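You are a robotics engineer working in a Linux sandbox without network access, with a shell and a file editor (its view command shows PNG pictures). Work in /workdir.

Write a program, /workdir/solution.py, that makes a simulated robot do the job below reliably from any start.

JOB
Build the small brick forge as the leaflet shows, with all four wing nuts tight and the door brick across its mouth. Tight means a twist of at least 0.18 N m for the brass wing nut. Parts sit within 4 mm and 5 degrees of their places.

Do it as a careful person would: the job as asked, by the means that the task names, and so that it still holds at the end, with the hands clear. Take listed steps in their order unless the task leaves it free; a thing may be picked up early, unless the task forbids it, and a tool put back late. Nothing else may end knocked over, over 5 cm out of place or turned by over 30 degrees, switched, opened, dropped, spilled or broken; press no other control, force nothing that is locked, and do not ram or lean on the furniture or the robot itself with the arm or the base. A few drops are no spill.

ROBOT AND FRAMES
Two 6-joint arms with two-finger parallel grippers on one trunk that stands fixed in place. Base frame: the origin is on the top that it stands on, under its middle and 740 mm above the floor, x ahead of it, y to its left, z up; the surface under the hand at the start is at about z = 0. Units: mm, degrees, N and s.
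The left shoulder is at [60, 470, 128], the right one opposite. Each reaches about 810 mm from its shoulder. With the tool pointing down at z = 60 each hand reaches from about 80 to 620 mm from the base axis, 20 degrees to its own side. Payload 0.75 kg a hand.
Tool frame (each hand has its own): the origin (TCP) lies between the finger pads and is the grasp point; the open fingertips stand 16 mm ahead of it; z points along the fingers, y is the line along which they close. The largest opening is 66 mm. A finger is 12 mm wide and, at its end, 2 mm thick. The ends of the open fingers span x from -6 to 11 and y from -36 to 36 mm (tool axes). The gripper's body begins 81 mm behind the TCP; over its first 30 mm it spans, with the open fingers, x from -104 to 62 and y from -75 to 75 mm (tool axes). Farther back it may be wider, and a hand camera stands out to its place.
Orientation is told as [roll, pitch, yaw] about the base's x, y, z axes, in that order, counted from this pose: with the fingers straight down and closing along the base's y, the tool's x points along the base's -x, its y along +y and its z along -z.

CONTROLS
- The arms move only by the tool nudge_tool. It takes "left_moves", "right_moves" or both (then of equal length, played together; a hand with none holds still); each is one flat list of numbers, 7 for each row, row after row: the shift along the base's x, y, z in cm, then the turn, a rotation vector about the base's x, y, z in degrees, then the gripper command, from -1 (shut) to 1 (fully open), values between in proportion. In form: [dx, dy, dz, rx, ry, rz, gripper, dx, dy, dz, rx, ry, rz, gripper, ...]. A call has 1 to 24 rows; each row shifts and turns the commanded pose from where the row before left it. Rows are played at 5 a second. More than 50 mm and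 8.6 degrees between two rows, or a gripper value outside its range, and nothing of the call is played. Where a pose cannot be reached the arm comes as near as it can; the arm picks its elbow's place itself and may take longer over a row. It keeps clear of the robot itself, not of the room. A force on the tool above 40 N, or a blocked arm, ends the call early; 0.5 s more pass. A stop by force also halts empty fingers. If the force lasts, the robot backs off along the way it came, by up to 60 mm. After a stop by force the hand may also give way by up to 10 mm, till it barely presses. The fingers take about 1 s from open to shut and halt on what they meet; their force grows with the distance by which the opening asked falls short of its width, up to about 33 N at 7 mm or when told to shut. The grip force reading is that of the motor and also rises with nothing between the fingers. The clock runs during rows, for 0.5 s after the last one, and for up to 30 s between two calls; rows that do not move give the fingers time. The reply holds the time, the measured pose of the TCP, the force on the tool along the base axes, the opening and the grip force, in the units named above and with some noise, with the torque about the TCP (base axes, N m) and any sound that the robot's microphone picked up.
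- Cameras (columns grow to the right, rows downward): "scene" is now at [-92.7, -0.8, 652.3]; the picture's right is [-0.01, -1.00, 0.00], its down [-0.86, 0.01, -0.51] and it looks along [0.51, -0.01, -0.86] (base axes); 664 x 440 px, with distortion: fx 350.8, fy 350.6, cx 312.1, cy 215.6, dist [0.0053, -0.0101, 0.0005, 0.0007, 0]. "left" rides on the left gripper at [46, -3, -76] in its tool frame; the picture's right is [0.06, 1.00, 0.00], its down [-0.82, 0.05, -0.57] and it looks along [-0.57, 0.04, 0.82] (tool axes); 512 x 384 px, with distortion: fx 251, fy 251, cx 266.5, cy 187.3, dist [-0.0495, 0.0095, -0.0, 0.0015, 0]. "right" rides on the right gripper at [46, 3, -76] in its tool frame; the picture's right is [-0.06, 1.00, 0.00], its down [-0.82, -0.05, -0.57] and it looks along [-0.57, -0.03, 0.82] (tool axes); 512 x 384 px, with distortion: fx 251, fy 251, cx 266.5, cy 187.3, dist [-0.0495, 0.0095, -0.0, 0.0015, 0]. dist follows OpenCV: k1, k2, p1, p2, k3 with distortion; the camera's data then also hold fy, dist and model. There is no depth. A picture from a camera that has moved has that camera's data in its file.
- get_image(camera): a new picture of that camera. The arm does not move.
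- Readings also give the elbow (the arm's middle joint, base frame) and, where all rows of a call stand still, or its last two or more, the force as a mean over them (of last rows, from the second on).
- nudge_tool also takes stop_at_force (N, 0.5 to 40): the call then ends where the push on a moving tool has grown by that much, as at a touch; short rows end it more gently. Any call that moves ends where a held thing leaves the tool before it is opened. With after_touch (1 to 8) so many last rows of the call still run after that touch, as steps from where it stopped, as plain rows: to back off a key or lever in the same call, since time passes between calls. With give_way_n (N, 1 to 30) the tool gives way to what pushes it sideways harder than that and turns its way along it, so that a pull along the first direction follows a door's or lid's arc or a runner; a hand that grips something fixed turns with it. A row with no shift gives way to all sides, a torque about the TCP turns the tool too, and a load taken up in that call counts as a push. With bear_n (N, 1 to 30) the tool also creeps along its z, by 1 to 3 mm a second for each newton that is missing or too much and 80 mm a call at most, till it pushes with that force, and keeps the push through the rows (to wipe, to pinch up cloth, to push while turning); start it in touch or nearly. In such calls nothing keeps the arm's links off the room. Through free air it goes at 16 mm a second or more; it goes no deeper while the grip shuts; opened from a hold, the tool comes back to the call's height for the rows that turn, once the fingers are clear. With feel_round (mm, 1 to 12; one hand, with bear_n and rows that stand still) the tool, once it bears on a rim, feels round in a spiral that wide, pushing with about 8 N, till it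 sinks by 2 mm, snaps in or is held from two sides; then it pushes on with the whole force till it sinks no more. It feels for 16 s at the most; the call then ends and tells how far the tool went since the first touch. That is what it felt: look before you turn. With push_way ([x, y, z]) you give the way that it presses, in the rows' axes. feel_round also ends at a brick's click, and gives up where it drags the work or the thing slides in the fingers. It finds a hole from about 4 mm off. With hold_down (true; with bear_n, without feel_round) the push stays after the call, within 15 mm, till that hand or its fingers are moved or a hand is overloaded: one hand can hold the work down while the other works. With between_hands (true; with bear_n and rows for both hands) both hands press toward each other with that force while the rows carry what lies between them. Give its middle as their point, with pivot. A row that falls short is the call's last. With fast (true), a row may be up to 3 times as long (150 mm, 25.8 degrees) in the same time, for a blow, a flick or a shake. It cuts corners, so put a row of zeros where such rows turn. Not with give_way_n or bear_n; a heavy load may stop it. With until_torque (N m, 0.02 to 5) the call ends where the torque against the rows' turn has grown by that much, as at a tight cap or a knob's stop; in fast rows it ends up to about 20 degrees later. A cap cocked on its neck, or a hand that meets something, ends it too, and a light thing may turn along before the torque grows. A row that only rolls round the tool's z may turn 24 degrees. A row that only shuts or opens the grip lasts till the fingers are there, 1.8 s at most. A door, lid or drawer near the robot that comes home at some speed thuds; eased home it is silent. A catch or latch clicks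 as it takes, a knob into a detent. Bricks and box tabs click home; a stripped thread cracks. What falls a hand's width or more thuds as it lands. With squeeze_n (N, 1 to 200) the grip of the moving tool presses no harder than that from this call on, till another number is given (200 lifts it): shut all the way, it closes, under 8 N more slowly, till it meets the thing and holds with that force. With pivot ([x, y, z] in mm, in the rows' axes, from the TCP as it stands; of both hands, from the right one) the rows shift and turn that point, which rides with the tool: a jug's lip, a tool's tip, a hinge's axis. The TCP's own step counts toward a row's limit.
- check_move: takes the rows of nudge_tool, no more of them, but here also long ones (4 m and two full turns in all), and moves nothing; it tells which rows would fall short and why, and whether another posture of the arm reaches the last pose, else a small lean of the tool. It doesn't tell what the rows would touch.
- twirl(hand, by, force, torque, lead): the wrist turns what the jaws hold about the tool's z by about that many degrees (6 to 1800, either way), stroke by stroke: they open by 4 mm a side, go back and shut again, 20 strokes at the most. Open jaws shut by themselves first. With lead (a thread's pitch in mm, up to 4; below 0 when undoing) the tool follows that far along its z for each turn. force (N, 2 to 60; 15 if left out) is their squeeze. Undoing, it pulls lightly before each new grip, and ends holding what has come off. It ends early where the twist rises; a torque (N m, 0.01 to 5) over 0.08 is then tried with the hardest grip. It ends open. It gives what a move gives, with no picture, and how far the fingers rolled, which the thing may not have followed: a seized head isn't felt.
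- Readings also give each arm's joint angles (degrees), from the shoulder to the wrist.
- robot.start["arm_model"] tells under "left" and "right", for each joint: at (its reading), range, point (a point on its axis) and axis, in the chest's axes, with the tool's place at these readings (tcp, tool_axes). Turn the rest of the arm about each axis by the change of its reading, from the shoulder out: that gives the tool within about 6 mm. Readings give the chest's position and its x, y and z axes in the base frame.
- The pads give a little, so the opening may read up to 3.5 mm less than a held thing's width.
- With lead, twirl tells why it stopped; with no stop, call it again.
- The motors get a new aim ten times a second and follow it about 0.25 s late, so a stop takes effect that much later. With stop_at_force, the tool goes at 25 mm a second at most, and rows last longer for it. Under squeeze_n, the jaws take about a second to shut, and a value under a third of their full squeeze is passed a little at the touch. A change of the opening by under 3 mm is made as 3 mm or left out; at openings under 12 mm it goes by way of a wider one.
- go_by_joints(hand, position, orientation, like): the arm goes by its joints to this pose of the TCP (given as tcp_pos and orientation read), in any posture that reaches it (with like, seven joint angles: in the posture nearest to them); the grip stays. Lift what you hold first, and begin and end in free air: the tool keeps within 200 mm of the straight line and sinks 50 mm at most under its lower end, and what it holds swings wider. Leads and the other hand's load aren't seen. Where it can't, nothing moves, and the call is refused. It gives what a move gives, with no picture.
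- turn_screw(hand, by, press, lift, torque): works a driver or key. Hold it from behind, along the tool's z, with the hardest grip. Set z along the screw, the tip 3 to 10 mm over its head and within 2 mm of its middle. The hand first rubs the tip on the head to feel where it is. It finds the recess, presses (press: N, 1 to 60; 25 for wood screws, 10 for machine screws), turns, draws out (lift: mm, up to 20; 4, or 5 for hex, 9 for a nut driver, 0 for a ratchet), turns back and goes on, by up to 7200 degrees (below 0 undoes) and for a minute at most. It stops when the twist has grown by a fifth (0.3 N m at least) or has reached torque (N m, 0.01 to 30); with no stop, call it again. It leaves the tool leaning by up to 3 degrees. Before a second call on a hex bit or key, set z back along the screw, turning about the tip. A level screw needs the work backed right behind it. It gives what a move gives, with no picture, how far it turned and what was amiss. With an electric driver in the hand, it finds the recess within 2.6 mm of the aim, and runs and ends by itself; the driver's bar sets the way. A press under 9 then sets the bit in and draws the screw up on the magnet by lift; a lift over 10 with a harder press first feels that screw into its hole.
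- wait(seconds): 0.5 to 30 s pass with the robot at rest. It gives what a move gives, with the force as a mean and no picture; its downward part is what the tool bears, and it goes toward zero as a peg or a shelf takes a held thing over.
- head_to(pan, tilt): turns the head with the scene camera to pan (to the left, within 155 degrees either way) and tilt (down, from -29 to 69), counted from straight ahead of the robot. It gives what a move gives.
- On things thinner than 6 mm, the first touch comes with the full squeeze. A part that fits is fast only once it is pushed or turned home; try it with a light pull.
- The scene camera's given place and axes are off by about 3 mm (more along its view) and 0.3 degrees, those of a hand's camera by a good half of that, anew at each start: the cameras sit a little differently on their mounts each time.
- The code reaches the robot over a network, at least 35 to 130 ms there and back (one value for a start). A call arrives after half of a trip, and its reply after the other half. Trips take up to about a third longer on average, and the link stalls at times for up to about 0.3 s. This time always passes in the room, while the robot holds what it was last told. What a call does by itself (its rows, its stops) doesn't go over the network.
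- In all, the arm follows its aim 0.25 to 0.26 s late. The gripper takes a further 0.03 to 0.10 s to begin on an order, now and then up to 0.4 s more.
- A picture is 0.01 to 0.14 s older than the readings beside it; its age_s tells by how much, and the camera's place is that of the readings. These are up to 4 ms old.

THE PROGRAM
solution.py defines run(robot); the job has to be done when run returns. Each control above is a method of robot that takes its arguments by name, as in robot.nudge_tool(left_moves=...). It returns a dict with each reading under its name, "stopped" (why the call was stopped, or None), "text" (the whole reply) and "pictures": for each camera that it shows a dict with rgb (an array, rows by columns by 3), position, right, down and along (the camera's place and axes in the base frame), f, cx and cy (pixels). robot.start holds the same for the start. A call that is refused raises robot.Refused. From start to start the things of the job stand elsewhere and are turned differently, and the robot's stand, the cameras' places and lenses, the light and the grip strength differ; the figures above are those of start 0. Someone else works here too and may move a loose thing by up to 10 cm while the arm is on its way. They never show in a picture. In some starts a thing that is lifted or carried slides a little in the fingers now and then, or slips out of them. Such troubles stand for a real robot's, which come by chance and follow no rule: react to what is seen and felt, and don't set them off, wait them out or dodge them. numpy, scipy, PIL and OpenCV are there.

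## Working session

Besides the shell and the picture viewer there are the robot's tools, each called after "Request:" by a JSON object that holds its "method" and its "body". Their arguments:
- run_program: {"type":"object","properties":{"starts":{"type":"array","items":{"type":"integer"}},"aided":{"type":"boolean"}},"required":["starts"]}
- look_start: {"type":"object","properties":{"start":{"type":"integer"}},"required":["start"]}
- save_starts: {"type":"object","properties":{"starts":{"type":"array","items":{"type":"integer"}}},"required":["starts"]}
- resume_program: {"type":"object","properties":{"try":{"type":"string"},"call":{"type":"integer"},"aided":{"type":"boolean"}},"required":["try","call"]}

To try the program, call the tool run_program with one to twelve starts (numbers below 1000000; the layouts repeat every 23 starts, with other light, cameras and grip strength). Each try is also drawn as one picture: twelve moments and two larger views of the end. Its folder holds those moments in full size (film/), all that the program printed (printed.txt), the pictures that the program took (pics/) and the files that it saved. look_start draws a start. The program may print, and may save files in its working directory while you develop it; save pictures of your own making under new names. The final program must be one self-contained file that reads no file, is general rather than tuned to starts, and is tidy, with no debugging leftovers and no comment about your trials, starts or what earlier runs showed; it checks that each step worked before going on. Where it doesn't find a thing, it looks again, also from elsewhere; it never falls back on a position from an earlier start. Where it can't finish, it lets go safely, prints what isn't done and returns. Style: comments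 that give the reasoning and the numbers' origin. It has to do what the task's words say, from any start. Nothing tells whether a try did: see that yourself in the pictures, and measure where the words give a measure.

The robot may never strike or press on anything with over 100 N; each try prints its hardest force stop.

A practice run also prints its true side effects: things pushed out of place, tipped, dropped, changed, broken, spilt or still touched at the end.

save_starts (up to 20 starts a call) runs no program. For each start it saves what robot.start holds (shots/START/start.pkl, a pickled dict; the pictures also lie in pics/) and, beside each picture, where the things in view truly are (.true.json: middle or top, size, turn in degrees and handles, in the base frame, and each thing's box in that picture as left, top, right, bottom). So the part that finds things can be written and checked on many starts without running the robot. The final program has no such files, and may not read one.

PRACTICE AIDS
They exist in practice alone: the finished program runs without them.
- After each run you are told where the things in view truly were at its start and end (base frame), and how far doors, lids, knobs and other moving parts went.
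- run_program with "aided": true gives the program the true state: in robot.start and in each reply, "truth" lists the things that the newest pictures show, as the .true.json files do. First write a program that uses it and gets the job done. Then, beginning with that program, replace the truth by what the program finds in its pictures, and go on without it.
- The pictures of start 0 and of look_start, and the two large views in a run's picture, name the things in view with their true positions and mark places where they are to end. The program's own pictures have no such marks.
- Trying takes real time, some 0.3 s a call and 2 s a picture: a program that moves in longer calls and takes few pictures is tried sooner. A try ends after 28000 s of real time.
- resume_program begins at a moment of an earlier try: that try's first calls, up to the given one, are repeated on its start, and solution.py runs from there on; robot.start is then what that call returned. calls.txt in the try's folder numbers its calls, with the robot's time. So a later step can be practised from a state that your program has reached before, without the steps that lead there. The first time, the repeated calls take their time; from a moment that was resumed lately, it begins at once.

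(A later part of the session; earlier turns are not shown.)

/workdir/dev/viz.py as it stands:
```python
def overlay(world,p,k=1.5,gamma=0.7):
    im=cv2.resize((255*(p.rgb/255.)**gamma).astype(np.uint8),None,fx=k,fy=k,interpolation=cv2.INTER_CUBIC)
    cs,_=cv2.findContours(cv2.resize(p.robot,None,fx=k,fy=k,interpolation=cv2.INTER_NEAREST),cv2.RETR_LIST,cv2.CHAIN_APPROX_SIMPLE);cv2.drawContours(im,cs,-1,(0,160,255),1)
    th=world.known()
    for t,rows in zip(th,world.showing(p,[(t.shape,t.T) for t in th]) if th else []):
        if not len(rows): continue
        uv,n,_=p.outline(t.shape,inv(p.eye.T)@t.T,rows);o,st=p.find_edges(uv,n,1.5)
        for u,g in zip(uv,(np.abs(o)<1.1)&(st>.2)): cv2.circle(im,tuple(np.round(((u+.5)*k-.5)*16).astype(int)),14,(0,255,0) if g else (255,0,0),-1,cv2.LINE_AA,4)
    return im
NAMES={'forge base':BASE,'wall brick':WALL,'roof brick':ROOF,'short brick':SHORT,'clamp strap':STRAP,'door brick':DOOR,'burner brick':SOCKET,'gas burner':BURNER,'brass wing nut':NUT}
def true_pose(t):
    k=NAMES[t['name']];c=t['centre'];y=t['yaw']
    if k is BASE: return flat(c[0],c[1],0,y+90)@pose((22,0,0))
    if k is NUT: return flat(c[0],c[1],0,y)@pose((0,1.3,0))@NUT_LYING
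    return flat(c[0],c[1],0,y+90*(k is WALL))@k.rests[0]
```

```bash
cd /workdir; cat src/60_plan.py
```

```text
# ---------------------------------------------------------------------------
# Planning: grips, chains of pick and place, and paths that keep clear of everything known.
# ---------------------------------------------------------------------------

DOWN = turn(X, 180)  # a tool that points down, its camera towards +x
RACK = Shape([box((-48, 48), (-30, 30), (-14.5, -2.5), 12)])  # about a strap that lies on it
HOVER = 50.0  # how far over its grip a hand stops to look
# Openings: the fingers stand either side of a nut's boss and push its wings, or pass round the wings.
FORK, PAST_WINGS = 17.0, 42.0
FIRST_TURN = 45.0  # a thread takes within 30 degrees
NUT_RIGHTED = pose((0, 0, 3.2)) @ turn(X, 20)  # let go from here, a nut drops onto its boss

# tool: its pose in the part's frame; width: what the fingers close on; spread: what they must clear on the way.
Grip = collections.namedtuple("Grip", "tool width spread cost")
# tool: the pose of the hand; opening: of the fingers there; drop: how far the part is let go over its place.
Stop = collections.namedtuple("Stop", "arm grip tool opening drop cost")
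# A place in the forge or on the table. gate: the height over it from which the part has to be lined up.
Goal = collections.namedtuple("Goal", "T gate final")


def raised(T, height):
    return pose(Z * height) @ T


def about(T, degrees):
    """A turn about the upright line through a pose."""
    return pose(T[:3, 3]) @ turn(Z, degrees) @ pose(-T[:3, 3])


def grip_at(point, heading, lean, depth):
    """A tool over a point, which lies depth mm ahead of the TCP. It leans about the line of closing,
    towards its camera if lean is positive."""
    return pose(point) @ turn(Z, heading) @ turn(Y, lean) @ DOWN @ pose((0, 0, -depth))


def is_lying(kind, T):
    return abs(T[2, 2]) < 0.7 if kind is not NUT else T[2, 2] < 0.7


@functools.lru_cache(None)
def grips(kind, lying):
    """The ways to hold a part. Upright costs least; a lean brings the wrist nearer to the shoulder."""
    found = []
    if kind is NUT and lying:
        # By the wing tips; or, only to lay it down elsewhere, by the two faces of its boss.
        # Both ways the lower corner of the fingertips is down on the table.
        ways = [(move(NUT_LYING, (0, 0, 12)), heading, lean, 32.4, 32.4, abs(lean) / 40 + (heading < 0) * 0.5)
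                for heading, leans in ((90, (0, 12, -12, -25, -38, -42)), (-90, (0, -25, 25, 42, 46))) for lean in leans]
        ways += [((0, 3.5, 5), heading, lean, 9.5, 27, 2 + abs(lean) / 40) for heading in (0, 180) for lean in (0, -15, 15, -30, 30)]
        for point, heading, lean, *rest in ways:
            T = grip_at(point, heading, lean, 13.5) @ pose((-2.5 * math.sin(lean * DEG), 0, 0))
            T = raised(T, 0.3 - move(T, [(6, 0, 16), (-6, 0, 16)])[:, 2].min())
            found.append(Grip(inv(NUT_LYING) @ T, *rest))
    elif kind is NUT:
        found = [Grip(grip_at((0, 0, 12), heading, lean, 6.5), 32.4, 32.4, abs(lean) / 8)
                 for heading in (90, -90) for lean in (0, -8, 8, -16, 16, -24, 24)]
    elif kind is BURNER:  # by the tube between collar and bell, with the camera above so that it sees the foot
        found = [Grip(grip_at((0, 0, 79), heading, lean, 4), 21, 38, (lean + 60) ** 2 / 100)
                 for heading in range(0, 360, 15) for lean in (-60, -52, -68)]
    elif kind is DOOR:  # by the knob
        found = [Grip(grip_at((0, 0, 67), heading, lean, 5), 18.8, 18.8, abs(lean) / 25 + (lean > 0) * 0.5 + (heading % 180 != 90) * 0.3)
                 for heading in range(0, 360, 15) for lean in (0, -20, 20, -35, 35, -50, -62)]
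    else:
        length, width, height = kind.shape.high - kind.shape.low
        # A part with holes is held off its middle, so that the camera looks straight down the nearer hole.
        aside = {WALL: 14, ROOF: 20, STRAP: 18}.get(kind, 0)
        # The fingertips end this far under the top: as low as the neighbours in the forge allow.
        sunk = {WALL: (24, 18), SHORT: (22, 17), SOCKET: (19,), STRAP: (7.5, 4.6)}.get(kind, (24,))
        depth = 13 if kind is STRAP else 8
        for heading, lean, tips in itertools.product((0, 180), (0, -8, 8, -12, 12, -17, 17, -25, 25, -35, 35, -45), sunk):
            T = turn(Z, heading) @ grip_at((aside, 0, height / 2 - tips + 16 - depth), 0, lean, depth)
            if kind is STRAP:
                T = raised(T, height / 2 - tips - move(T, [(6, 0, 16), (-6, 0, 16)])[:, 2].min())
            found.append(Grip(T, width, width, abs(lean) / (8 if kind is STRAP else 20) + (lean > 0) * 0.3 + (sunk[0] - tips) / 4))
    return sorted(found, key=lambda grip: grip.cost)


def forge_goal(kind, T):
    """The goal for a part whose place is T, with what stands in its way: rods, neighbours or the lip."""
    foot = T[2, 3] + kind.shape.low[2]
    top = {SHORT: foot + 32, SOCKET: 134, BURNER: 158, DOOR: 46}.get(kind, ROD_TOP)
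    return Goal(T, top - foot, True)


class Planner:
    def __init__(self, world):
        self.world = world

    def obstacles(self, *but):
        found = [(t.shape, t.T) for t in self.world.known() if t not in but and t.parent not in self.world.arms]
        return found + [(RACK, T) for T in self.world.rack if not any(t.kind is STRAP for t in but)] + [(FIXTURES, np.eye(4))]

    def room(self, arm, q, opening, obstacles, enough, load=None, table=True):
        """The least distance of the hand, the forearm and a load (shape, pose in the hand) from the obstacles."""
        T = arm.tool_at(q)
        hand = gripper(round(opening))
        bodies = [(hand, T)] + ([(load[0], T @ load[1])] if load else [])
        room = enough
        for shape, at in bodies:
            heights = move(at, shape.corners)[:, 2]
            room = min(room, heights.min() if table or heights.min() < -0.1 else heights[:32].min() - 3)
            for other in obstacles:
                room = min(room, clearance(shape, at, *other, enough))
        balls = arm.balls(q)[3:]
        room = min(room, balls[:, 2].min() - 45)
        for shape, at in obstacles:
            if norm(balls - move(at, shape.middle), axis=1).min() < shape.radius + 45 + enough:
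                room = min(room, shape.distance(move(inv(at), balls)).min() - 45)
        return room

    def within(self, arm, T):
        """A quick test of whether the wrist can be near this pose at all."""
        return norm(T[:3, 3] - HAND * T[:3, 2] - arm.shoulder) < 612

    def strain(self, *postures):
        """A cost for working near the end of a joint's range, where there is little room to correct."""
        return max(np.clip(1 - np.minimum(q - LOW, HIGH - q) / [10, 8, 22, 20, 14, 15], 0, 1).sum() for q in postures) * 2

    def take_hold(self, arm, kind, T, grip, obstacles):
        """The stop at which an arm can take a part at T with this grip, or None."""
        tool = T @ grip.tool
        postures = self.within(arm, raised(tool, 20)) and [arm.reach(raised(tool, h)) for h in (0, HOVER - 15)]
        if not postures or any(q is None for q in postures):
            return None
        for penalty, extra in ((0, 20), (0.3, 12), (1.0, 7)):
            opening = min(OPEN, grip.spread + extra)
            if self.room(arm, postures[0], opening, obstacles, 8, table=False) > (5 if extra > 7 else 1.5):
                middle = arm.angles_for(raised(tool, 17))
                if min(self.room(arm, q, opening, obstacles, 8) for q in (middle, postures[1])) > 3:
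                    return Stop(arm, grip, tool, opening, 0, grip.cost + penalty + self.strain(*postures))
        return None

    def set_in(self, arm, kind, goal, grip, obstacles, margin=2.4):
        """The stop at which an arm with this grip can let go of a part at a goal, or None."""
        tool = goal.T @ grip.tool
        entry = self.entry(kind, goal, tool)
        postures = self.within(arm, entry) and [arm.reach(tool), arm.reach(entry)]
        if postures and kind is NUT and goal.final:
            postures.append(arm.reach(about(goal.T, -FIRST_TURN) @ raised(tool, goal.gate)))
        if not postures or any(q is None for q in postures):
            return None
        opening = min(OPEN, grip.spread + 9)
        # Where the hand would meet the rods, or its fingertips what lies under a strap, it lets go a little early.
        for drop in (0, 3, 5, 7, 9, 11, 13, 15) if goal.final and kind in (WALL, SHORT) else (0, 3, 5) if kind is STRAP else (0,):
            q = arm.reach(raised(tool, drop))
            if q is not None and self.room(arm, q, opening, obstacles, 8, table=False) > (margin if goal.final else 6):
                way = [arm.angles_for(raised(tool, h)) for h in np.linspace(drop, entry[2, 3] - tool[2, 3], 4)[1:]]
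                if min(self.room(arm, q, opening, obstacles, 8) for q in way) > margin:
                    cost = drop / (5 if kind is SHORT else 10) + self.strain(*postures)
                    return Stop(arm, grip, tool, opening, drop, cost)
        return None

    def entry(self, kind, goal, tool):
        """Where the way in begins: over everything that the part has to pass."""
        if kind is DOOR and goal.final:
            return pose(-18 * self.world.base.T[:3, 0]) @ raised(tool, 30)
        return raised(tool, goal.gate + (12 if kind in (NUT, SHORT) else 32 if kind is SOCKET and goal.final else 18))

    def turned(self, kind, goal):
        """The goal in each turn of the part that comes to the same."""
        if not goal.final:
            return [goal]
        angles = range(0, 360, 15) if kind in (NUT, BURNER) else (0, 180)
        return [goal._replace(T=goal.T @ turn(Z, angle)) for angle in angles]

    def picks(self, kind, T, obstacles, choices, most=None):
        stops = (self.take_hold(arm, kind, T, grip, obstacles) for arm, grip in choices)
        return sorted(itertools.islice(filter(None, stops), most), key=lambda stop: stop.cost)

    def endings(self, kind, goal, obstacles):
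        """The better ways to hold a part as it goes to its goal, each as (stop, turn of the goal)."""
        found, tried = [], {}
        for grip, arm in itertools.product(grips(kind, False), self.world.arms):
            if found and grip.cost > 2.5 + min(stop.cost + stop.grip.cost for stop, _ in found):
                break
            stops = []
            for end in self.turned(kind, goal):
                key = arm, tuple(np.round(end.T @ grip.tool, 2).ravel())  # other grips and turns give the same pose
                if key not in tried:
                    tried[key] = self.set_in(arm, kind, end, grip, obstacles)
                if tried[key]:
                    stops.append((tried[key]._replace(grip=grip), end))
            found += sorted(stops, key=lambda pair: pair[0].cost)[:1]
        return found

    def route(self, thing, goal):
        """The first pick and place of the cheapest way to bring a part to its goal: (cost, pick, goal, place)."""
        kind, obstacles = thing.kind, self.obstacles(thing)
        lying = is_lying(kind, thing.T)
        endings = self.endings(kind, goal, obstacles)
        if not endings:
            return None
        direct = [(pick.cost + place.cost, pick, end, place) for place, end in ([] if lying else endings)
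                  for pick in self.picks(kind, thing.T, obstacles, [(place.arm, place.grip)])]
        best = min(direct, key=lambda way: way[0], default=None)
        onward = [(stop.arm, stop.grip, stop.cost) for stop, _ in endings]
        if best and best[0] < 3 + min(grip.cost + cost for _, grip, cost in onward):
            return best
        now = self.picks(kind, thing.T, obstacles, [(arm, grip) for grip in grips(kind, lying) for arm in self.world.arms], 30)
        if not now:
            return best
        if kind is NUT and lying:
            return self.right_nut(thing, now, onward, obstacles)
        rest = NUT_STANDING if kind is NUT else kind.rests[-1 if kind is STRAP else 0]
        relay = self.by_way_of_table(kind, thing.T, now, rest, rest, onward, obstacles)
        return min(filter(None, (best, relay)), key=lambda way: way[0], default=None)

    def right_nut(self, nut, now, onward, obstacles):
        """A nut taken with the hand leaning over its wings and let go with the opposite lean stands up.
        Where there is no room for that, it is first laid down somewhere else."""
        def leaning(grip):
            return (NUT_RIGHTED @ grip.tool)[2, 2] < -0.45
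        ready = [pick for pick in now if leaning(pick.grip)]
        anyhow = [(arm, grip, 2) for arm in self.world.arms for grip in grips(NUT, False)[:2]]
        way = ready and self.by_way_of_table(NUT, nut.T, ready, NUT_RIGHTED, NUT_STANDING, onward + anyhow, obstacles)
        if way:
            return way
        later = [(arm, grip, 3) for arm in {pick.arm for pick in now} for grip in grips(NUT, True) if leaning(grip)]
        return self.by_way_of_table(NUT, nut.T, now, raised(NUT_LYING, 1), NUT_LYING, later, obstacles)

    def fork(self, nut):
        """The arm and its angles for screwing a nut down, leaning no more than its reach calls for."""
        rod, obstacles, ways = np.r_[nut.T[:2, 3], ROD_TOP], self.obstacles(nut), []
        # The fingers close round the rod, so it is no obstacle to them.
        obstacles = [(shape, T) for shape, T in obstacles if shape is not BASE.shape]
        for arm, lean, aside in itertools.product(self.world.arms, range(0, 28, 2), (0, 30, -30)):
            T = grip_at(rod, heading_of(rod - arm.shoulder) + aside, -lean, 16)
            q = np.r_[arm.angles_for(T)[:5], 0]
            if (q > LOW).all() and (q < HIGH).all():
                ways.append((lean / 10 + abs(aside) / 60 + self.strain(q) + np.clip((48 - q[2]) / 12, 0, 3), arm, T))
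        for _, arm, T in sorted(ways, key=lambda way: way[0]):
            for tips in np.arange(5.0, 13):  # over the strap; higher up they would miss the wings
                q = np.r_[arm.angles_for(T @ pose(Z * (STRAP_TOP + tips - ROD_TOP) / T[2, 2]))[:5], 0]
                if all(self.room(arm, np.r_[q[:5], roll], opening, obstacles, 8) > 4.5
                       for roll in range(-150, 151, 20) for opening in (FORK, PAST_WINGS)):
                    return arm, q
        raise Trouble("no hand has room to turn the wing nut")

    def spots(self):
        """Poses on the table in random order."""
        for _ in range(6000):
            x, y, yaw = self.world.random.uniform((70, -420, -180), (560, 420, 180))
            if self.world.random.random() < 0.6:  # both arms reach only the strip along the middle
                y /= 2
            yield flat(x, y, 0, yaw)

    def by_way_of_table(self, kind, T, picks, let_go, rest, onward, obstacles):
        """A spot on the table where one of these picks can put the part, for one of the onward grips to take it."""
        onward = sorted(onward, key=lambda choice: choice[1].cost + choice[2])
        best, tested = None, 0
        for spot in self.spots():
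            there, goal = spot @ rest, Goal(spot @ let_go, 8, False)
            givers = [pick for pick in picks if self.within(pick.arm, raised(goal.T @ pick.grip.tool, 45))]
            takers = givers and [choice for choice in onward if self.within(choice[0], raised(there @ choice[1].tool, 50))]
            if not takers:
                continue
            cost = 2 + norm(spot[:2, 3] - T[:2, 3]) / 500
            if best and cost + givers[0].cost + takers[0][1].cost + takers[0][2] > best[0] - 0.1:
                continue
            room = min(clearance(kind.shape, there, *other, 40) for other in obstacles)
            if room < (22 if kind is NUT else 10):
                continue
            cost += (40 - room) / 30
            give = next(((pick, stop) for pick in givers[:8]
                         for stop in [self.set_in(pick.arm, kind, goal, pick.grip, obstacles)] if stop), None)
            take = give and next((stop.cost + more for arm, grip, more in takers[:10]
                                  for stop in [self.take_hold(arm, kind, there, grip, obstacles)] if stop), None)
            if take is not None and (best is None or cost + give[0].cost + give[1].cost + take < best[0]):
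                best = cost + give[0].cost + give[1].cost + take, give[0], goal, give[1]
            tested += 1
            if tested > (60 if best else 400):
                break
        return best

    def path(self, arm, goal, opening):
        """Joint angles that lead from where the arm is to a goal, 22 mm clear of everything but at the two ends."""
        obstacles = self.obstacles()
        for other in self.world.arms:
            if other is not arm:
                obstacles.append((gripper(OPEN), other.T))
        load = arm.load and (arm.load.shape, arm.load.local)
        ends = [(arm.tool_at(q)[:3, 3], min(22, self.room(arm, q, opening, obstacles, 22, load)) - 1.5) for q in (arm.q, goal)]

        def free(a, b, most=22):
            count = math.ceil((np.abs(b - a) * DEG * [550, 550, 400, 220, 220, 120]).sum() / 22) + 1
            for s in sorted(np.linspace(0, 1, count), key=lambda s: abs(s - 0.5) * 7 % 1):
                q = a + s * (b - a)
                here = arm.tool_at(q)[:3, 3]
                need = min([most] + [room + 0.25 * max(0, norm(here - end) - 25) for end, room in ends])
                if self.room(arm, q, opening, obstacles, 22, load) < need - 0.01:
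                    return False
            return True

        def over(q, height):
            """Straight up from q; where the arm is too short for that, the wrist draws in as it rises."""
            T = raised(arm.tool_at(q), height)
            inward = unit((arm.shoulder - T[:3, 3]) * [1, 1, 0])
            tries = (arm.reach(twisted(T, np.r_[inward * pull, np.cross(Z, inward) * lean * DEG]))
                     for lean, pull in ((0, 0), (5, 0), (10, 0), (16, 0), (22, 10), (25, 40), (25, 90)))
            return next((up for up in tries if up is not None), q)

        if free(arm.q, goal):
            return [goal]
        starts, finishes = [[arm.q]], [[goal]]
        for height in (30, 60, 95, 135, 180):
            for ways, (_, room) in zip((starts, finishes), ends):
                up = over(ways[0][0], height)
                if free(ways[-1][-1], up, min(room, 10)):
                    ways.append(ways[-1] + [up])
            for a, b in itertools.product(starts[-2:], finishes[-2:]):
                if free(a[-1], b[-1]):
                    return a[1:] + b[::-1]
        for _ in range(150):
            a, b = (ways[self.world.random.integers(len(ways))] for ways in (starts, finishes))
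            via = a[-1] + (b[-1] - a[-1]) * self.world.random.random() + self.world.random.normal(size=6) * [15, 12, 15, 10, 10, 30]
            via = np.clip(via - [0, 12, 0, 0, 0, 0], LOW, HIGH)
            if free(a[-1], via) and free(via, b[-1]):
                return a[1:] + [via] + b[::-1]
        raise Trouble(f"no clear path for the {arm.side} arm")
```

```bash
cd /workdir; cat dev/e2.py; cat dev/harness.py; cat dev/mk.sh; cat src/30_picture.py
```

```text
def screw_down(self, nut):
    world, tips = self.world, 16 * Z
    arm, q = self.plan.fork(nut)
    def st(tag):
        r=arm.reply;say(tag,'tip',move(inv(world.base.T),move(arm.T,(0,0,16))).round(1),'tilt',round(180-tilt_of(arm.T),1),'q6',arm.q[5].round(1),'e',(arm.aim-arm.q).round(2),'tw',round(arm.twist,2),'w',arm.width,'t',r['time_s'])
    def tr():
        r=self.robot.get_image(camera=arm.side);say('TRUTH',[(t['centre'],t['yaw']) for t in r.get('truth',[]) if 'nut' in t['name'] and t['centre'][2]>100 or 'base' in t['name']])
    self.make_way(arm)
    wings = yaw_of(inv(arm.tool_at(q)) @ nut.T)
    q[5] = (wings + 160) % 180 - 160
    say('fork',q,move(inv(world.base.T),move(arm.tool_at(q),(0,0,16))))
    self.travel(arm, raised(arm.tool_at(q), 25), PAST_WINGS)
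    self.look(arm)
    arm.follow(arm.line(arm.tool_at(q)), 10)
    seated=0
    for k in range(22):
        q[5] = (wings + 160) % 180 - 160
        arm.set_aim(aim_for(q));st('back')
        arm.settle(arm.tool_at(q), (1.5, 1.5, 2, 2, 2, 8), tips, tries=4)
        if k%3==0 or seated: tr()
        arm.opening = FORK
        arm.play([aim_for(q)], rests=2);st('shut')
        s = arm.roll(90, until_torque=0.15);st(f'stroke {k} {bool(s)}')
        wings = arm.q[5] - 39
        if s:
            tr()
            q[5] = arm.q[5] - 8
            arm.set_aim(aim_for(q))
            arm.settle(arm.tool_at(q), (2.5, 2.5, 2, 2, 2, 8), tips, tries=3)
            arm.set_opening(0);st('squeezed')
            for j in range(14):
                if arm.twist>0.5: break
                arm.roll(arm.aim[5]+5);st(f'  tight {j}')
            seated+=arm.twist>0.5
            tr();wings=arm.q[5]-20
            arm.roll(arm.q[5]-3)
        arm.set_opening(PAST_WINGS)
        if seated>1: break
    self.rise(arm,25);tr()
def experiment(job):
    w=job.world;nut=[n for n in w.known(NUT) if n.T[2,3]>100][0]
    job.rise(w.arms[1],25)
    screw_down(job,nut)

# ======================= development harness =======================
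import pickle, os, time, traceback, glob
np.set_printoptions(precision=2, suppress=True, linewidth=200)
exec(open('/workdir/dev/viz.py').read())
class Dev:
    calls = 0; t = 0; depth = 0; job = None; frozen = None
def say(*a):
    with open('notes.txt', 'a') as f: print(f'[{Dev.calls} {Dev.t:.0f}s]' + '  ' * Dev.depth, *a, file=f)
class Spy:
    def __init__(s, robot): s.robot = robot; s.start = robot.start; s.Refused = robot.Refused
    def __getattr__(s, name):
        def f(**k):
            r = getattr(s.robot, name)(**k); Dev.calls += 1; Dev.t = r.get('time_s', Dev.t); Dev.last = r
            extra = [l for l in r['text'].split('\n') if not l.startswith(('left_', 'right_', 'chest', 'head pan', 'time_s', 'taken')) and 'allow a turn' not in l and l.strip()]
            if extra or r['stopped']: say('  !!', name, r['stopped'], str(extra)[:400])
            if name == 'get_image':
                with open('pics.pkl', 'ab') as g: pickle.dump((Dev.calls, k['camera'], {a: b for a, b in r['pictures'][k['camera']].items() if a != 'rgb'}, r.get('truth'), snapshot(Dev.job) if os.path.exists('/workdir/dev/SNAP') else None), g)
            return r
        return f
def brief(a):
    if isinstance(a, Arm): return a.side
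    if isinstance(a, Node): return f'{a.kind.name}@{a.T[:3,3].round(1)}/{yaw_of(a.T):.0f}' if a.local is not None else a.kind.name
    if isinstance(a, Kind): return a.name
    if isinstance(a, Stop): return f'Stop({a.arm.side} {brief(a.tool)} o{a.opening:.0f} d{a.drop})'
    if isinstance(a, Goal): return f'Goal({brief(a.T)} {a.final})'
    if isinstance(a, np.ndarray) and a.shape == (4, 4): return f'<{a[:3,3].round(1)} y{yaw_of(a):.0f} t{tilt_of(a):.0f}>'
    if isinstance(a, Picture) or callable(a): return '.'
    if isinstance(a, (list, tuple)): return '[' + ','.join(brief(x) for x in a[:6]) + ']'
    return str(a)[:70]
def trace(cls, name):
    f = getattr(cls, name)
    def g(self, *a, **k):
        say(name, *[brief(x) for x in a]); Dev.depth += 1
        try: return f(self, *a, **k)
        except Trouble as e:
            if not hasattr(e, 'told'): e.told = 1; say('TROUBLE', e)
            raise
        finally: Dev.depth -= 1
    setattr(cls, name, g)
for n, f in list(vars(Job).items()):
    if callable(f) and n not in ('__init__', 'look', 'missing', 'make_way', 'park', 'check_load', 'rise', 'build', 'travel', 'loose', 'seen'): trace(Job, n)
def wrap(cls, name):
    def deco(h):
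        f = getattr(cls, name); setattr(cls, name, lambda self, *a, **k: h(f, self, *a, **k))
    return deco
def shot(w, p, tag=''):
    os.makedirs('ov', exist_ok=True); cv2.imwrite(f'ov/{Dev.calls:04d}{tag}.jpg', overlay(w, p)[:, :, ::-1], [1, 88])
@wrap(World, 'look')
def _(f, w, cam):
    before = {t: t.local.copy() for t in w.known()}; arm = w.eyes[cam].parent; t0 = time.process_time()
    T0 = arm.T; p = f(w, cam)
    txt = ' '.join(f'{t.kind.name[:6]}{"*" if t.parent in w.arms else ""}:{s:.2f}' + (f'({gap(before[t], t.local)[0]:.1f},{gap(before[t], t.local)[1]:.1f})' if max(gap(before[t], t.local)) > 0.5 else '') for t, s in p.supports.items())
    say('look', cam, f'corr {twist_between(T0, arm.T)[:3].round(1)} {gap(T0, arm.T)[1]:.1f}' if cam != 'scene' else '', txt, f'cpu {time.process_time() - t0:.1f}')
    shot(w, p); return p
@wrap(World, 'detect')
def _(f, w, p, kinds, *a, **k):
    t0 = time.process_time(); r = f(w, p, kinds, *a, **k)
    if r: say('found', [(brief(t), round(float(t.merit), 2)) for t in r], f'cpu {time.process_time() - t0:.1f}'); shot(w, p, 'd')
    return r
@wrap(Arm, 'settle')
def _(f, arm, goal, slack, point=(0, 0, 0), **k):
    c = Dev.calls; m0 = arm.miss(goal, point); r = f(arm, goal, slack, point, **k)
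    say('settle', (m0 / [1, 1, 1, DEG, DEG, DEG]).round(1), '->', (arm.miss(goal, point) / [1, 1, 1, DEG, DEG, DEG]).round(2), Dev.calls - c, 'calls'); return r
@wrap(Arm, 'follow')
def _(f, arm, path, pace=40, free=True):
    q0 = arm.q.copy(); f(arm, path, pace, free)
    with open('moves.pkl', 'ab') as g: pickle.dump(dict(call=Dev.calls, side=arm.side, q0=q0, path=path, aim=arm.aim, q=arm.q, free=free, pace=pace, load=arm.load and arm.load.kind.name, com=arm.load and arm.load.local[:3, 3], F=arm.reply[arm.side + '_contact_force']), g)
    if pace != 40: say('follow', len(path), pace, '' if free else 'contact', 'lag', twist_between(arm.T, arm.tool_at(path[-1]))[:3].round(1), 'at', arm.T[:3, 3].round(1), 'q3', round(arm.q[2]), 'F', arm.reply[arm.side + '_contact_force'], 'w', arm.width)
@wrap(Arm, 'set_opening')
def _(f, arm, *a, **k):
    f(arm, *a, **k); say('opening', a, arm.width, arm.reply[arm.side + '_grasp_force'])
@wrap(Planner, 'route')
def _(f, pl, *a):
    t0 = time.process_time(); r = f(pl, *a); say('route', brief(r), f'cpu {time.process_time() - t0:.1f}'); return r
@wrap(Job, 'step')
def _(f, job, number):
    checkpoint(job, number)
    if number >= LAST: raise SystemExit
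    return f(job, number)
def snapshot(job):
    w = job.world; ix = lambda n: None if n is None else w.nodes.index(n)
    nodes = [{k: (('#', ix(v)) if isinstance(v, (Node, Arm)) else v) for k, v in vars(n).items() if k not in ('robot', 'kind', 'shape', 'reply')} for n in w.nodes]
    return pickle.dumps(dict(nodes=nodes, P=w.P, rack=w.rack, last_view=w.last_view, done={k: ix(v) for k, v in job.done.items()}, calls=Dev.calls))
def restore(job, blob):
    d = pickle.loads(blob); w = job.world
    for n, s in zip(w.nodes, d['nodes']):
        for k, v in s.items(): setattr(n, k, w.nodes[v[1]] if isinstance(v, tuple) and len(v) == 2 and v[0] == '#' else v)
    w.P, w.rack, w.last_view = d['P'], d['rack'], d['last_view']
    job.done = {k: w.nodes[v] for k, v in d['done'].items()}; Dev.calls = d['calls']
def checkpoint(job, number):
    r = job.robot.wait(seconds=0.5)
    os.makedirs('/workdir/tmp/ck', exist_ok=True)
    key = '_'.join(str(v) for v in [r['time_s']] + [round(x) for x in r['left_tcp_pos'] + r['right_tcp_pos']])
    pickle.dump((number, snapshot(job), r['time_s'], r['left_tcp_pos'] + r['right_tcp_pos']), open(f'/workdir/tmp/ck/{os.path.basename(os.getcwd())}_{Dev.calls}.pkl', 'wb'))
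    say('CHECKPOINT step', number, 'call', Dev.calls)
def resume(robot):
    s = robot.start; best = None
    for f in glob.glob('/workdir/tmp/ck/*.pkl'):
        number, blob, t, pos = pickle.load(open(f, 'rb'))
        d = abs(t - s['time_s']) + np.abs(np.array(pos) - (s['left_tcp_pos'] + s['right_tcp_pos'])).max()
        if best is None or d < best[0]: best = d, number, blob, f
    first = pickle.load(open('/workdir/shots/0/start.pkl', 'rb')); robot.start = dict(s, pictures=first['pictures'])
    job = Job(robot); restore(job, best[2]); say('resumed', best[0], best[3])
    for a in job.world.arms:
        a.read(s)
        if hasattr(a, 'bias'): a.forget_aim(); del a.bias
    return job, best[1]
real_run = globals().get('run')
def run(robot):
    robot = Spy(robot); t0 = time.process_time()
    try:
        if robot.start['time_s'] > 1:
            job, number = resume(robot); Dev.job = job
            if EXPERIMENT: exec(open(EXPERIMENT).read(), globals()); experiment(job)
            else:
                for n in range(number, len(STEPS)): job.step(n)
                if hasattr(job, 'finish'): job.finish()
        elif real_run:
            init = Job.__init__
            def hook(s, *a): init(s, *a); Dev.job = s
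            Job.__init__ = hook; real_run(robot)
        else:
            Dev.job = job = Job(robot); job.build()
    except SystemExit: pass
    except BaseException:
        say(traceback.format_exc()); print(traceback.format_exc()[-700:])
    w = Dev.job.world
    say('END', [(brief(t), t.built_in) for t in w.known()]); print('calls', Dev.calls, 'time', Dev.t, 'cpu', round(time.process_time() - t0), 'done', len(Dev.job.done), 'troubles', open('notes.txt').read().count('TROUBLE'))
#!/bin/bash
# mk.sh [LAST] [experiment]  -> development build;  mk.sh final -> clean build
cd /workdir
python3 - "$@" <<'P'
import glob,sys
src='\n\n'.join(open(f).read().rstrip('\n')+'\n' for f in sorted(glob.glob('src/*.py')))
if sys.argv[1:2]!=['final']:
    src+=f"\nLAST={sys.argv[1] if len(sys.argv)>1 else 99}\nEXPERIMENT={('/workdir/dev/'+sys.argv[2] if len(sys.argv)>2 else None)!r}\n"+open('dev/harness.py').read()
open('solution.py','w').write(src);compile(src,'s','exec')
P
# ---------------------------------------------------------------------------
# Pictures: the lens model, and finding the edges of known shapes.
# ---------------------------------------------------------------------------


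class Picture:
    def __init__(self, data):
        self.rgb = np.asarray(data["rgb"])
        self.height, self.width = self.rgb.shape[:2]
        self.f = np.array([data["f"], data.get("fy", data["f"])], float)
        self.centre = np.array([data["cx"], data["cy"]], float)
        self.dist = np.asarray(data.get("dist", np.zeros(5)), float)
        u, _, v = np.linalg.svd(np.array([data["right"], data["down"], data["along"]], float).T)
        self.told = pose(data["position"], u @ v)
        # Edges are sought in the root of the brightness and in two colour differences, which are
        # weighted up: a shaded brick is as dark as the table, but greyer.
        root = np.sqrt(self.rgb.astype(np.float32) + 6)
        mix = np.array([[1 / 3, 1 / 3, 1 / 3], [0.8, 0, -0.8], [-0.6, 1.2, -0.6]], np.float32)
        self.tones = cv2.GaussianBlur(root @ mix.T, (0, 0), 0.6)
        self.maps = {}
        self.colours = {}
        self.robot = np.zeros((self.height, self.width), np.uint8)  # 1 where the robot is in the way

    def project(self, Q):
        """The pixels of points given in the camera's frame."""
        k1, k2, p1, p2, k3 = self.dist
        depth = np.maximum(Q[..., 2], 1.0)
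        x, y = np.clip(Q[..., 0] / depth, -2, 2), np.clip(Q[..., 1] / depth, -2, 2)
        r2 = x * x + y * y
        gain = 1 + r2 * (k1 + r2 * (k2 + r2 * k3))
        u = x * gain + 2 * p1 * x * y + p2 * (r2 + 2 * x * x)
        v = y * gain + p1 * (r2 + 2 * y * y) + 2 * p2 * x * y
        return np.stack([u, v], -1) * self.f + self.centre

    def slopes(self, Q):
        """How the pixels of these points change with them: N x 2 x 3."""
        here = self.project(Q)
        return np.stack([(self.project(Q + 0.05 * e) - here) / 0.05 for e in np.eye(3)], -1)

    def rays(self, pixels):
        K = np.array([[self.f[0], 0, self.centre[0]], [0, self.f[1], self.centre[1]], [0, 0, 1]])
        flat_points = cv2.undistortPoints(np.asarray(pixels, float).reshape(-1, 1, 2), K, self.dist)[:, 0]
        return np.c_[flat_points, np.ones(len(flat_points))]

    def inside(self, pixels, border=3):
        return ((pixels >= border) & (pixels <= np.array([self.width, self.height]) - 1 - border)).all(-1)

    def sample(self, image, pixels):
        pixels = pixels.astype(np.float32)
        return cv2.remap(image, pixels[..., 0], pixels[..., 1], cv2.INTER_LINEAR, borderMode=cv2.BORDER_REPLICATE)

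    def pick(self, image, pixels, *layer):
        """The values of the nearest pixels; 0 outside the picture."""
        u = np.clip(pixels[..., 0] + 0.5, 0, self.width - 1).astype(int)
        v = np.clip(pixels[..., 1] + 0.5, 0, self.height - 1).astype(int)
        return image[(*layer, v, u)] * self.inside(pixels, 0)

    def clear(self, pixels):
        return self.inside(pixels) & (self.pick(self.robot, pixels) == 0)

    def paint(self, mask, Q, rim=0):
        """Marks the outline of a convex body, given by its corners in the camera's frame."""
        if Q[:, 2].max() > 20:
            hull = cv2.convexHull(np.round(self.project(Q)).astype(np.int32))
            cv2.fillConvexPoly(mask, hull, 1)
            cv2.polylines(mask, [hull], True, 1, 2 * rim + 1)

    def sort_colours(self, table_pixels):
        """Evidence (0 to 1) for each colour, judged against the table, which takes out the camera's cast."""
        logs = np.log(cv2.GaussianBlur(self.rgb.astype(np.float32), (0, 0), 0.8) + 8)
        red, green, blue = logs.transpose(2, 0, 1)
        tints = np.dstack([red - blue, green - (red + blue) / 2, green])
        table = np.stack([self.pick(tints[..., i], table_pixels) for i in range(3)], 1)
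        if len(table) > 20:
            tints -= np.median(table[table[:, 0] >= np.percentile(table[:, 0], 75) - 0.15], 0)
        else:
            tints -= [0.46, 0.07, 4.65]  # the table under ordinary light
        warm, yellow, light = tints.transpose(2, 0, 1)
        # Against the table, bricks and steel are 0.2 to 0.4 less warm, the red bricks 0.2 warmer
        # and 0.03 less yellow, brass 0.1 to 0.3 yellower; the table itself scatters by 0.04 and 0.01.
        grey = np.clip((-warm - 0.08) / 0.1, 0, 1)
        brass = np.clip((yellow - 0.045) / 0.05, 0, 1)
        reddish = np.clip((warm - 3 * yellow - 0.1) / 0.12, 0, 1) * (1 - brass) * (warm > 0)
        glint = np.clip((light - 0.4) / 0.2, 0, 1) * (cv2.dilate(brass, np.ones((7, 7))) > 0.9)
        self.colours = {"grey": grey, "red": reddish, "brass": np.maximum(brass, glint),
                        "dark": grey * np.clip((0.5 - light) / 0.4, 0, 1),
                        "wood": np.clip((yellow - 0.005) / 0.02, 0, 1) * (1 - brass) * np.clip((light + 0.3) / 0.3, 0, 1)}

    def find_edges(self, pixels, normals, reach):
        """For each point the offset along its normal to the likeliest edge, and that edge's strength."""
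        steps = np.arange(-math.ceil(reach) - 1.5, math.ceil(reach) + 2, 0.5)
        line = pixels[:, None] + steps[None, :, None] * normals[:, None]
        sideways = normals[:, None, ::-1] * [1, -1]
        profile = sum(self.sample(self.tones, line + s * sideways) for s in (-1, 0, 1)) / 3
        slope = norm(profile[:, 2:] - profile[:, :-2], axis=2)
        left, middle, right = slope[:, :-2], slope[:, 1:-1], slope[:, 2:]
        steps = steps[2:-2]
        peak = (middle >= left) & (middle > right)
        merit = peak * np.minimum(middle, 1.0) * np.exp(-0.5 * (steps / (0.7 * reach)) ** 2)
        rows, best = np.arange(len(pixels)), merit.argmax(1)
        a, b, c = left[rows, best], middle[rows, best], right[rows, best]
        fine = np.clip(0.25 * (c - a) / np.maximum(2 * b - a - c, 1e-6), -0.25, 0.25)
        return steps[best] + fine, b * peak[rows, best]

    def edge_maps(self, blur):
        """Eight maps, one for each direction, of how near a pixel is to an edge across that direction."""
        if "sharp" not in self.maps:
            gx, gy = (cv2.Sobel(self.tones, cv2.CV_32F, *d) / 8 for d in ((1, 0), (0, 1)))
            xx, yy, xy = (gx * gx).sum(2), (gy * gy).sum(2), (gx * gy).sum(2)
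            strength = np.clip((np.sqrt(xx + yy) - 0.12) / 0.45, 0, 1)
            double = np.arctan2(2 * xy, xx - yy)
            self.maps["sharp"] = [strength * np.maximum(np.cos(double - k * math.pi / 4), 0) ** 2 for k in range(8)]
        if blur not in self.maps:
            size = 2 * round(0.7 * blur) + 1
            disc = cv2.getStructuringElement(cv2.MORPH_ELLIPSE, (size, size))
            self.maps[blur] = np.array([cv2.GaussianBlur(cv2.dilate(m.astype(np.float32), disc), (0, 0), 0.6 * blur)
                                        for m in self.maps["sharp"]])
        return self.maps[blur]

    def edge_support(self, pixels, normals, blur):
        """Edge evidence (0 to 1) at pixels (... x N x 2) for edges with these normals."""
        way = np.round(np.arctan2(normals[..., 1], normals[..., 0]) / (math.pi / 8)).astype(int) % 8
        return self.pick(self.edge_maps(blur), pixels, way)

    def outline(self, shape, poses, rows):
        """Pixels and normals of a shape's edge points, for one pose in the camera's frame or many."""
        R = np.swapaxes(poses[..., :3, :3], -1, -2)
        Q, D = shape.points[rows] @ R + poses[..., None, :3, 3], shape.tangents[rows] @ R
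        along = unit(D[..., :2] * Q[..., 2:] - Q[..., :2] * D[..., 2:])
        return self.project(Q), along[..., ::-1] * [1, -1], Q
```

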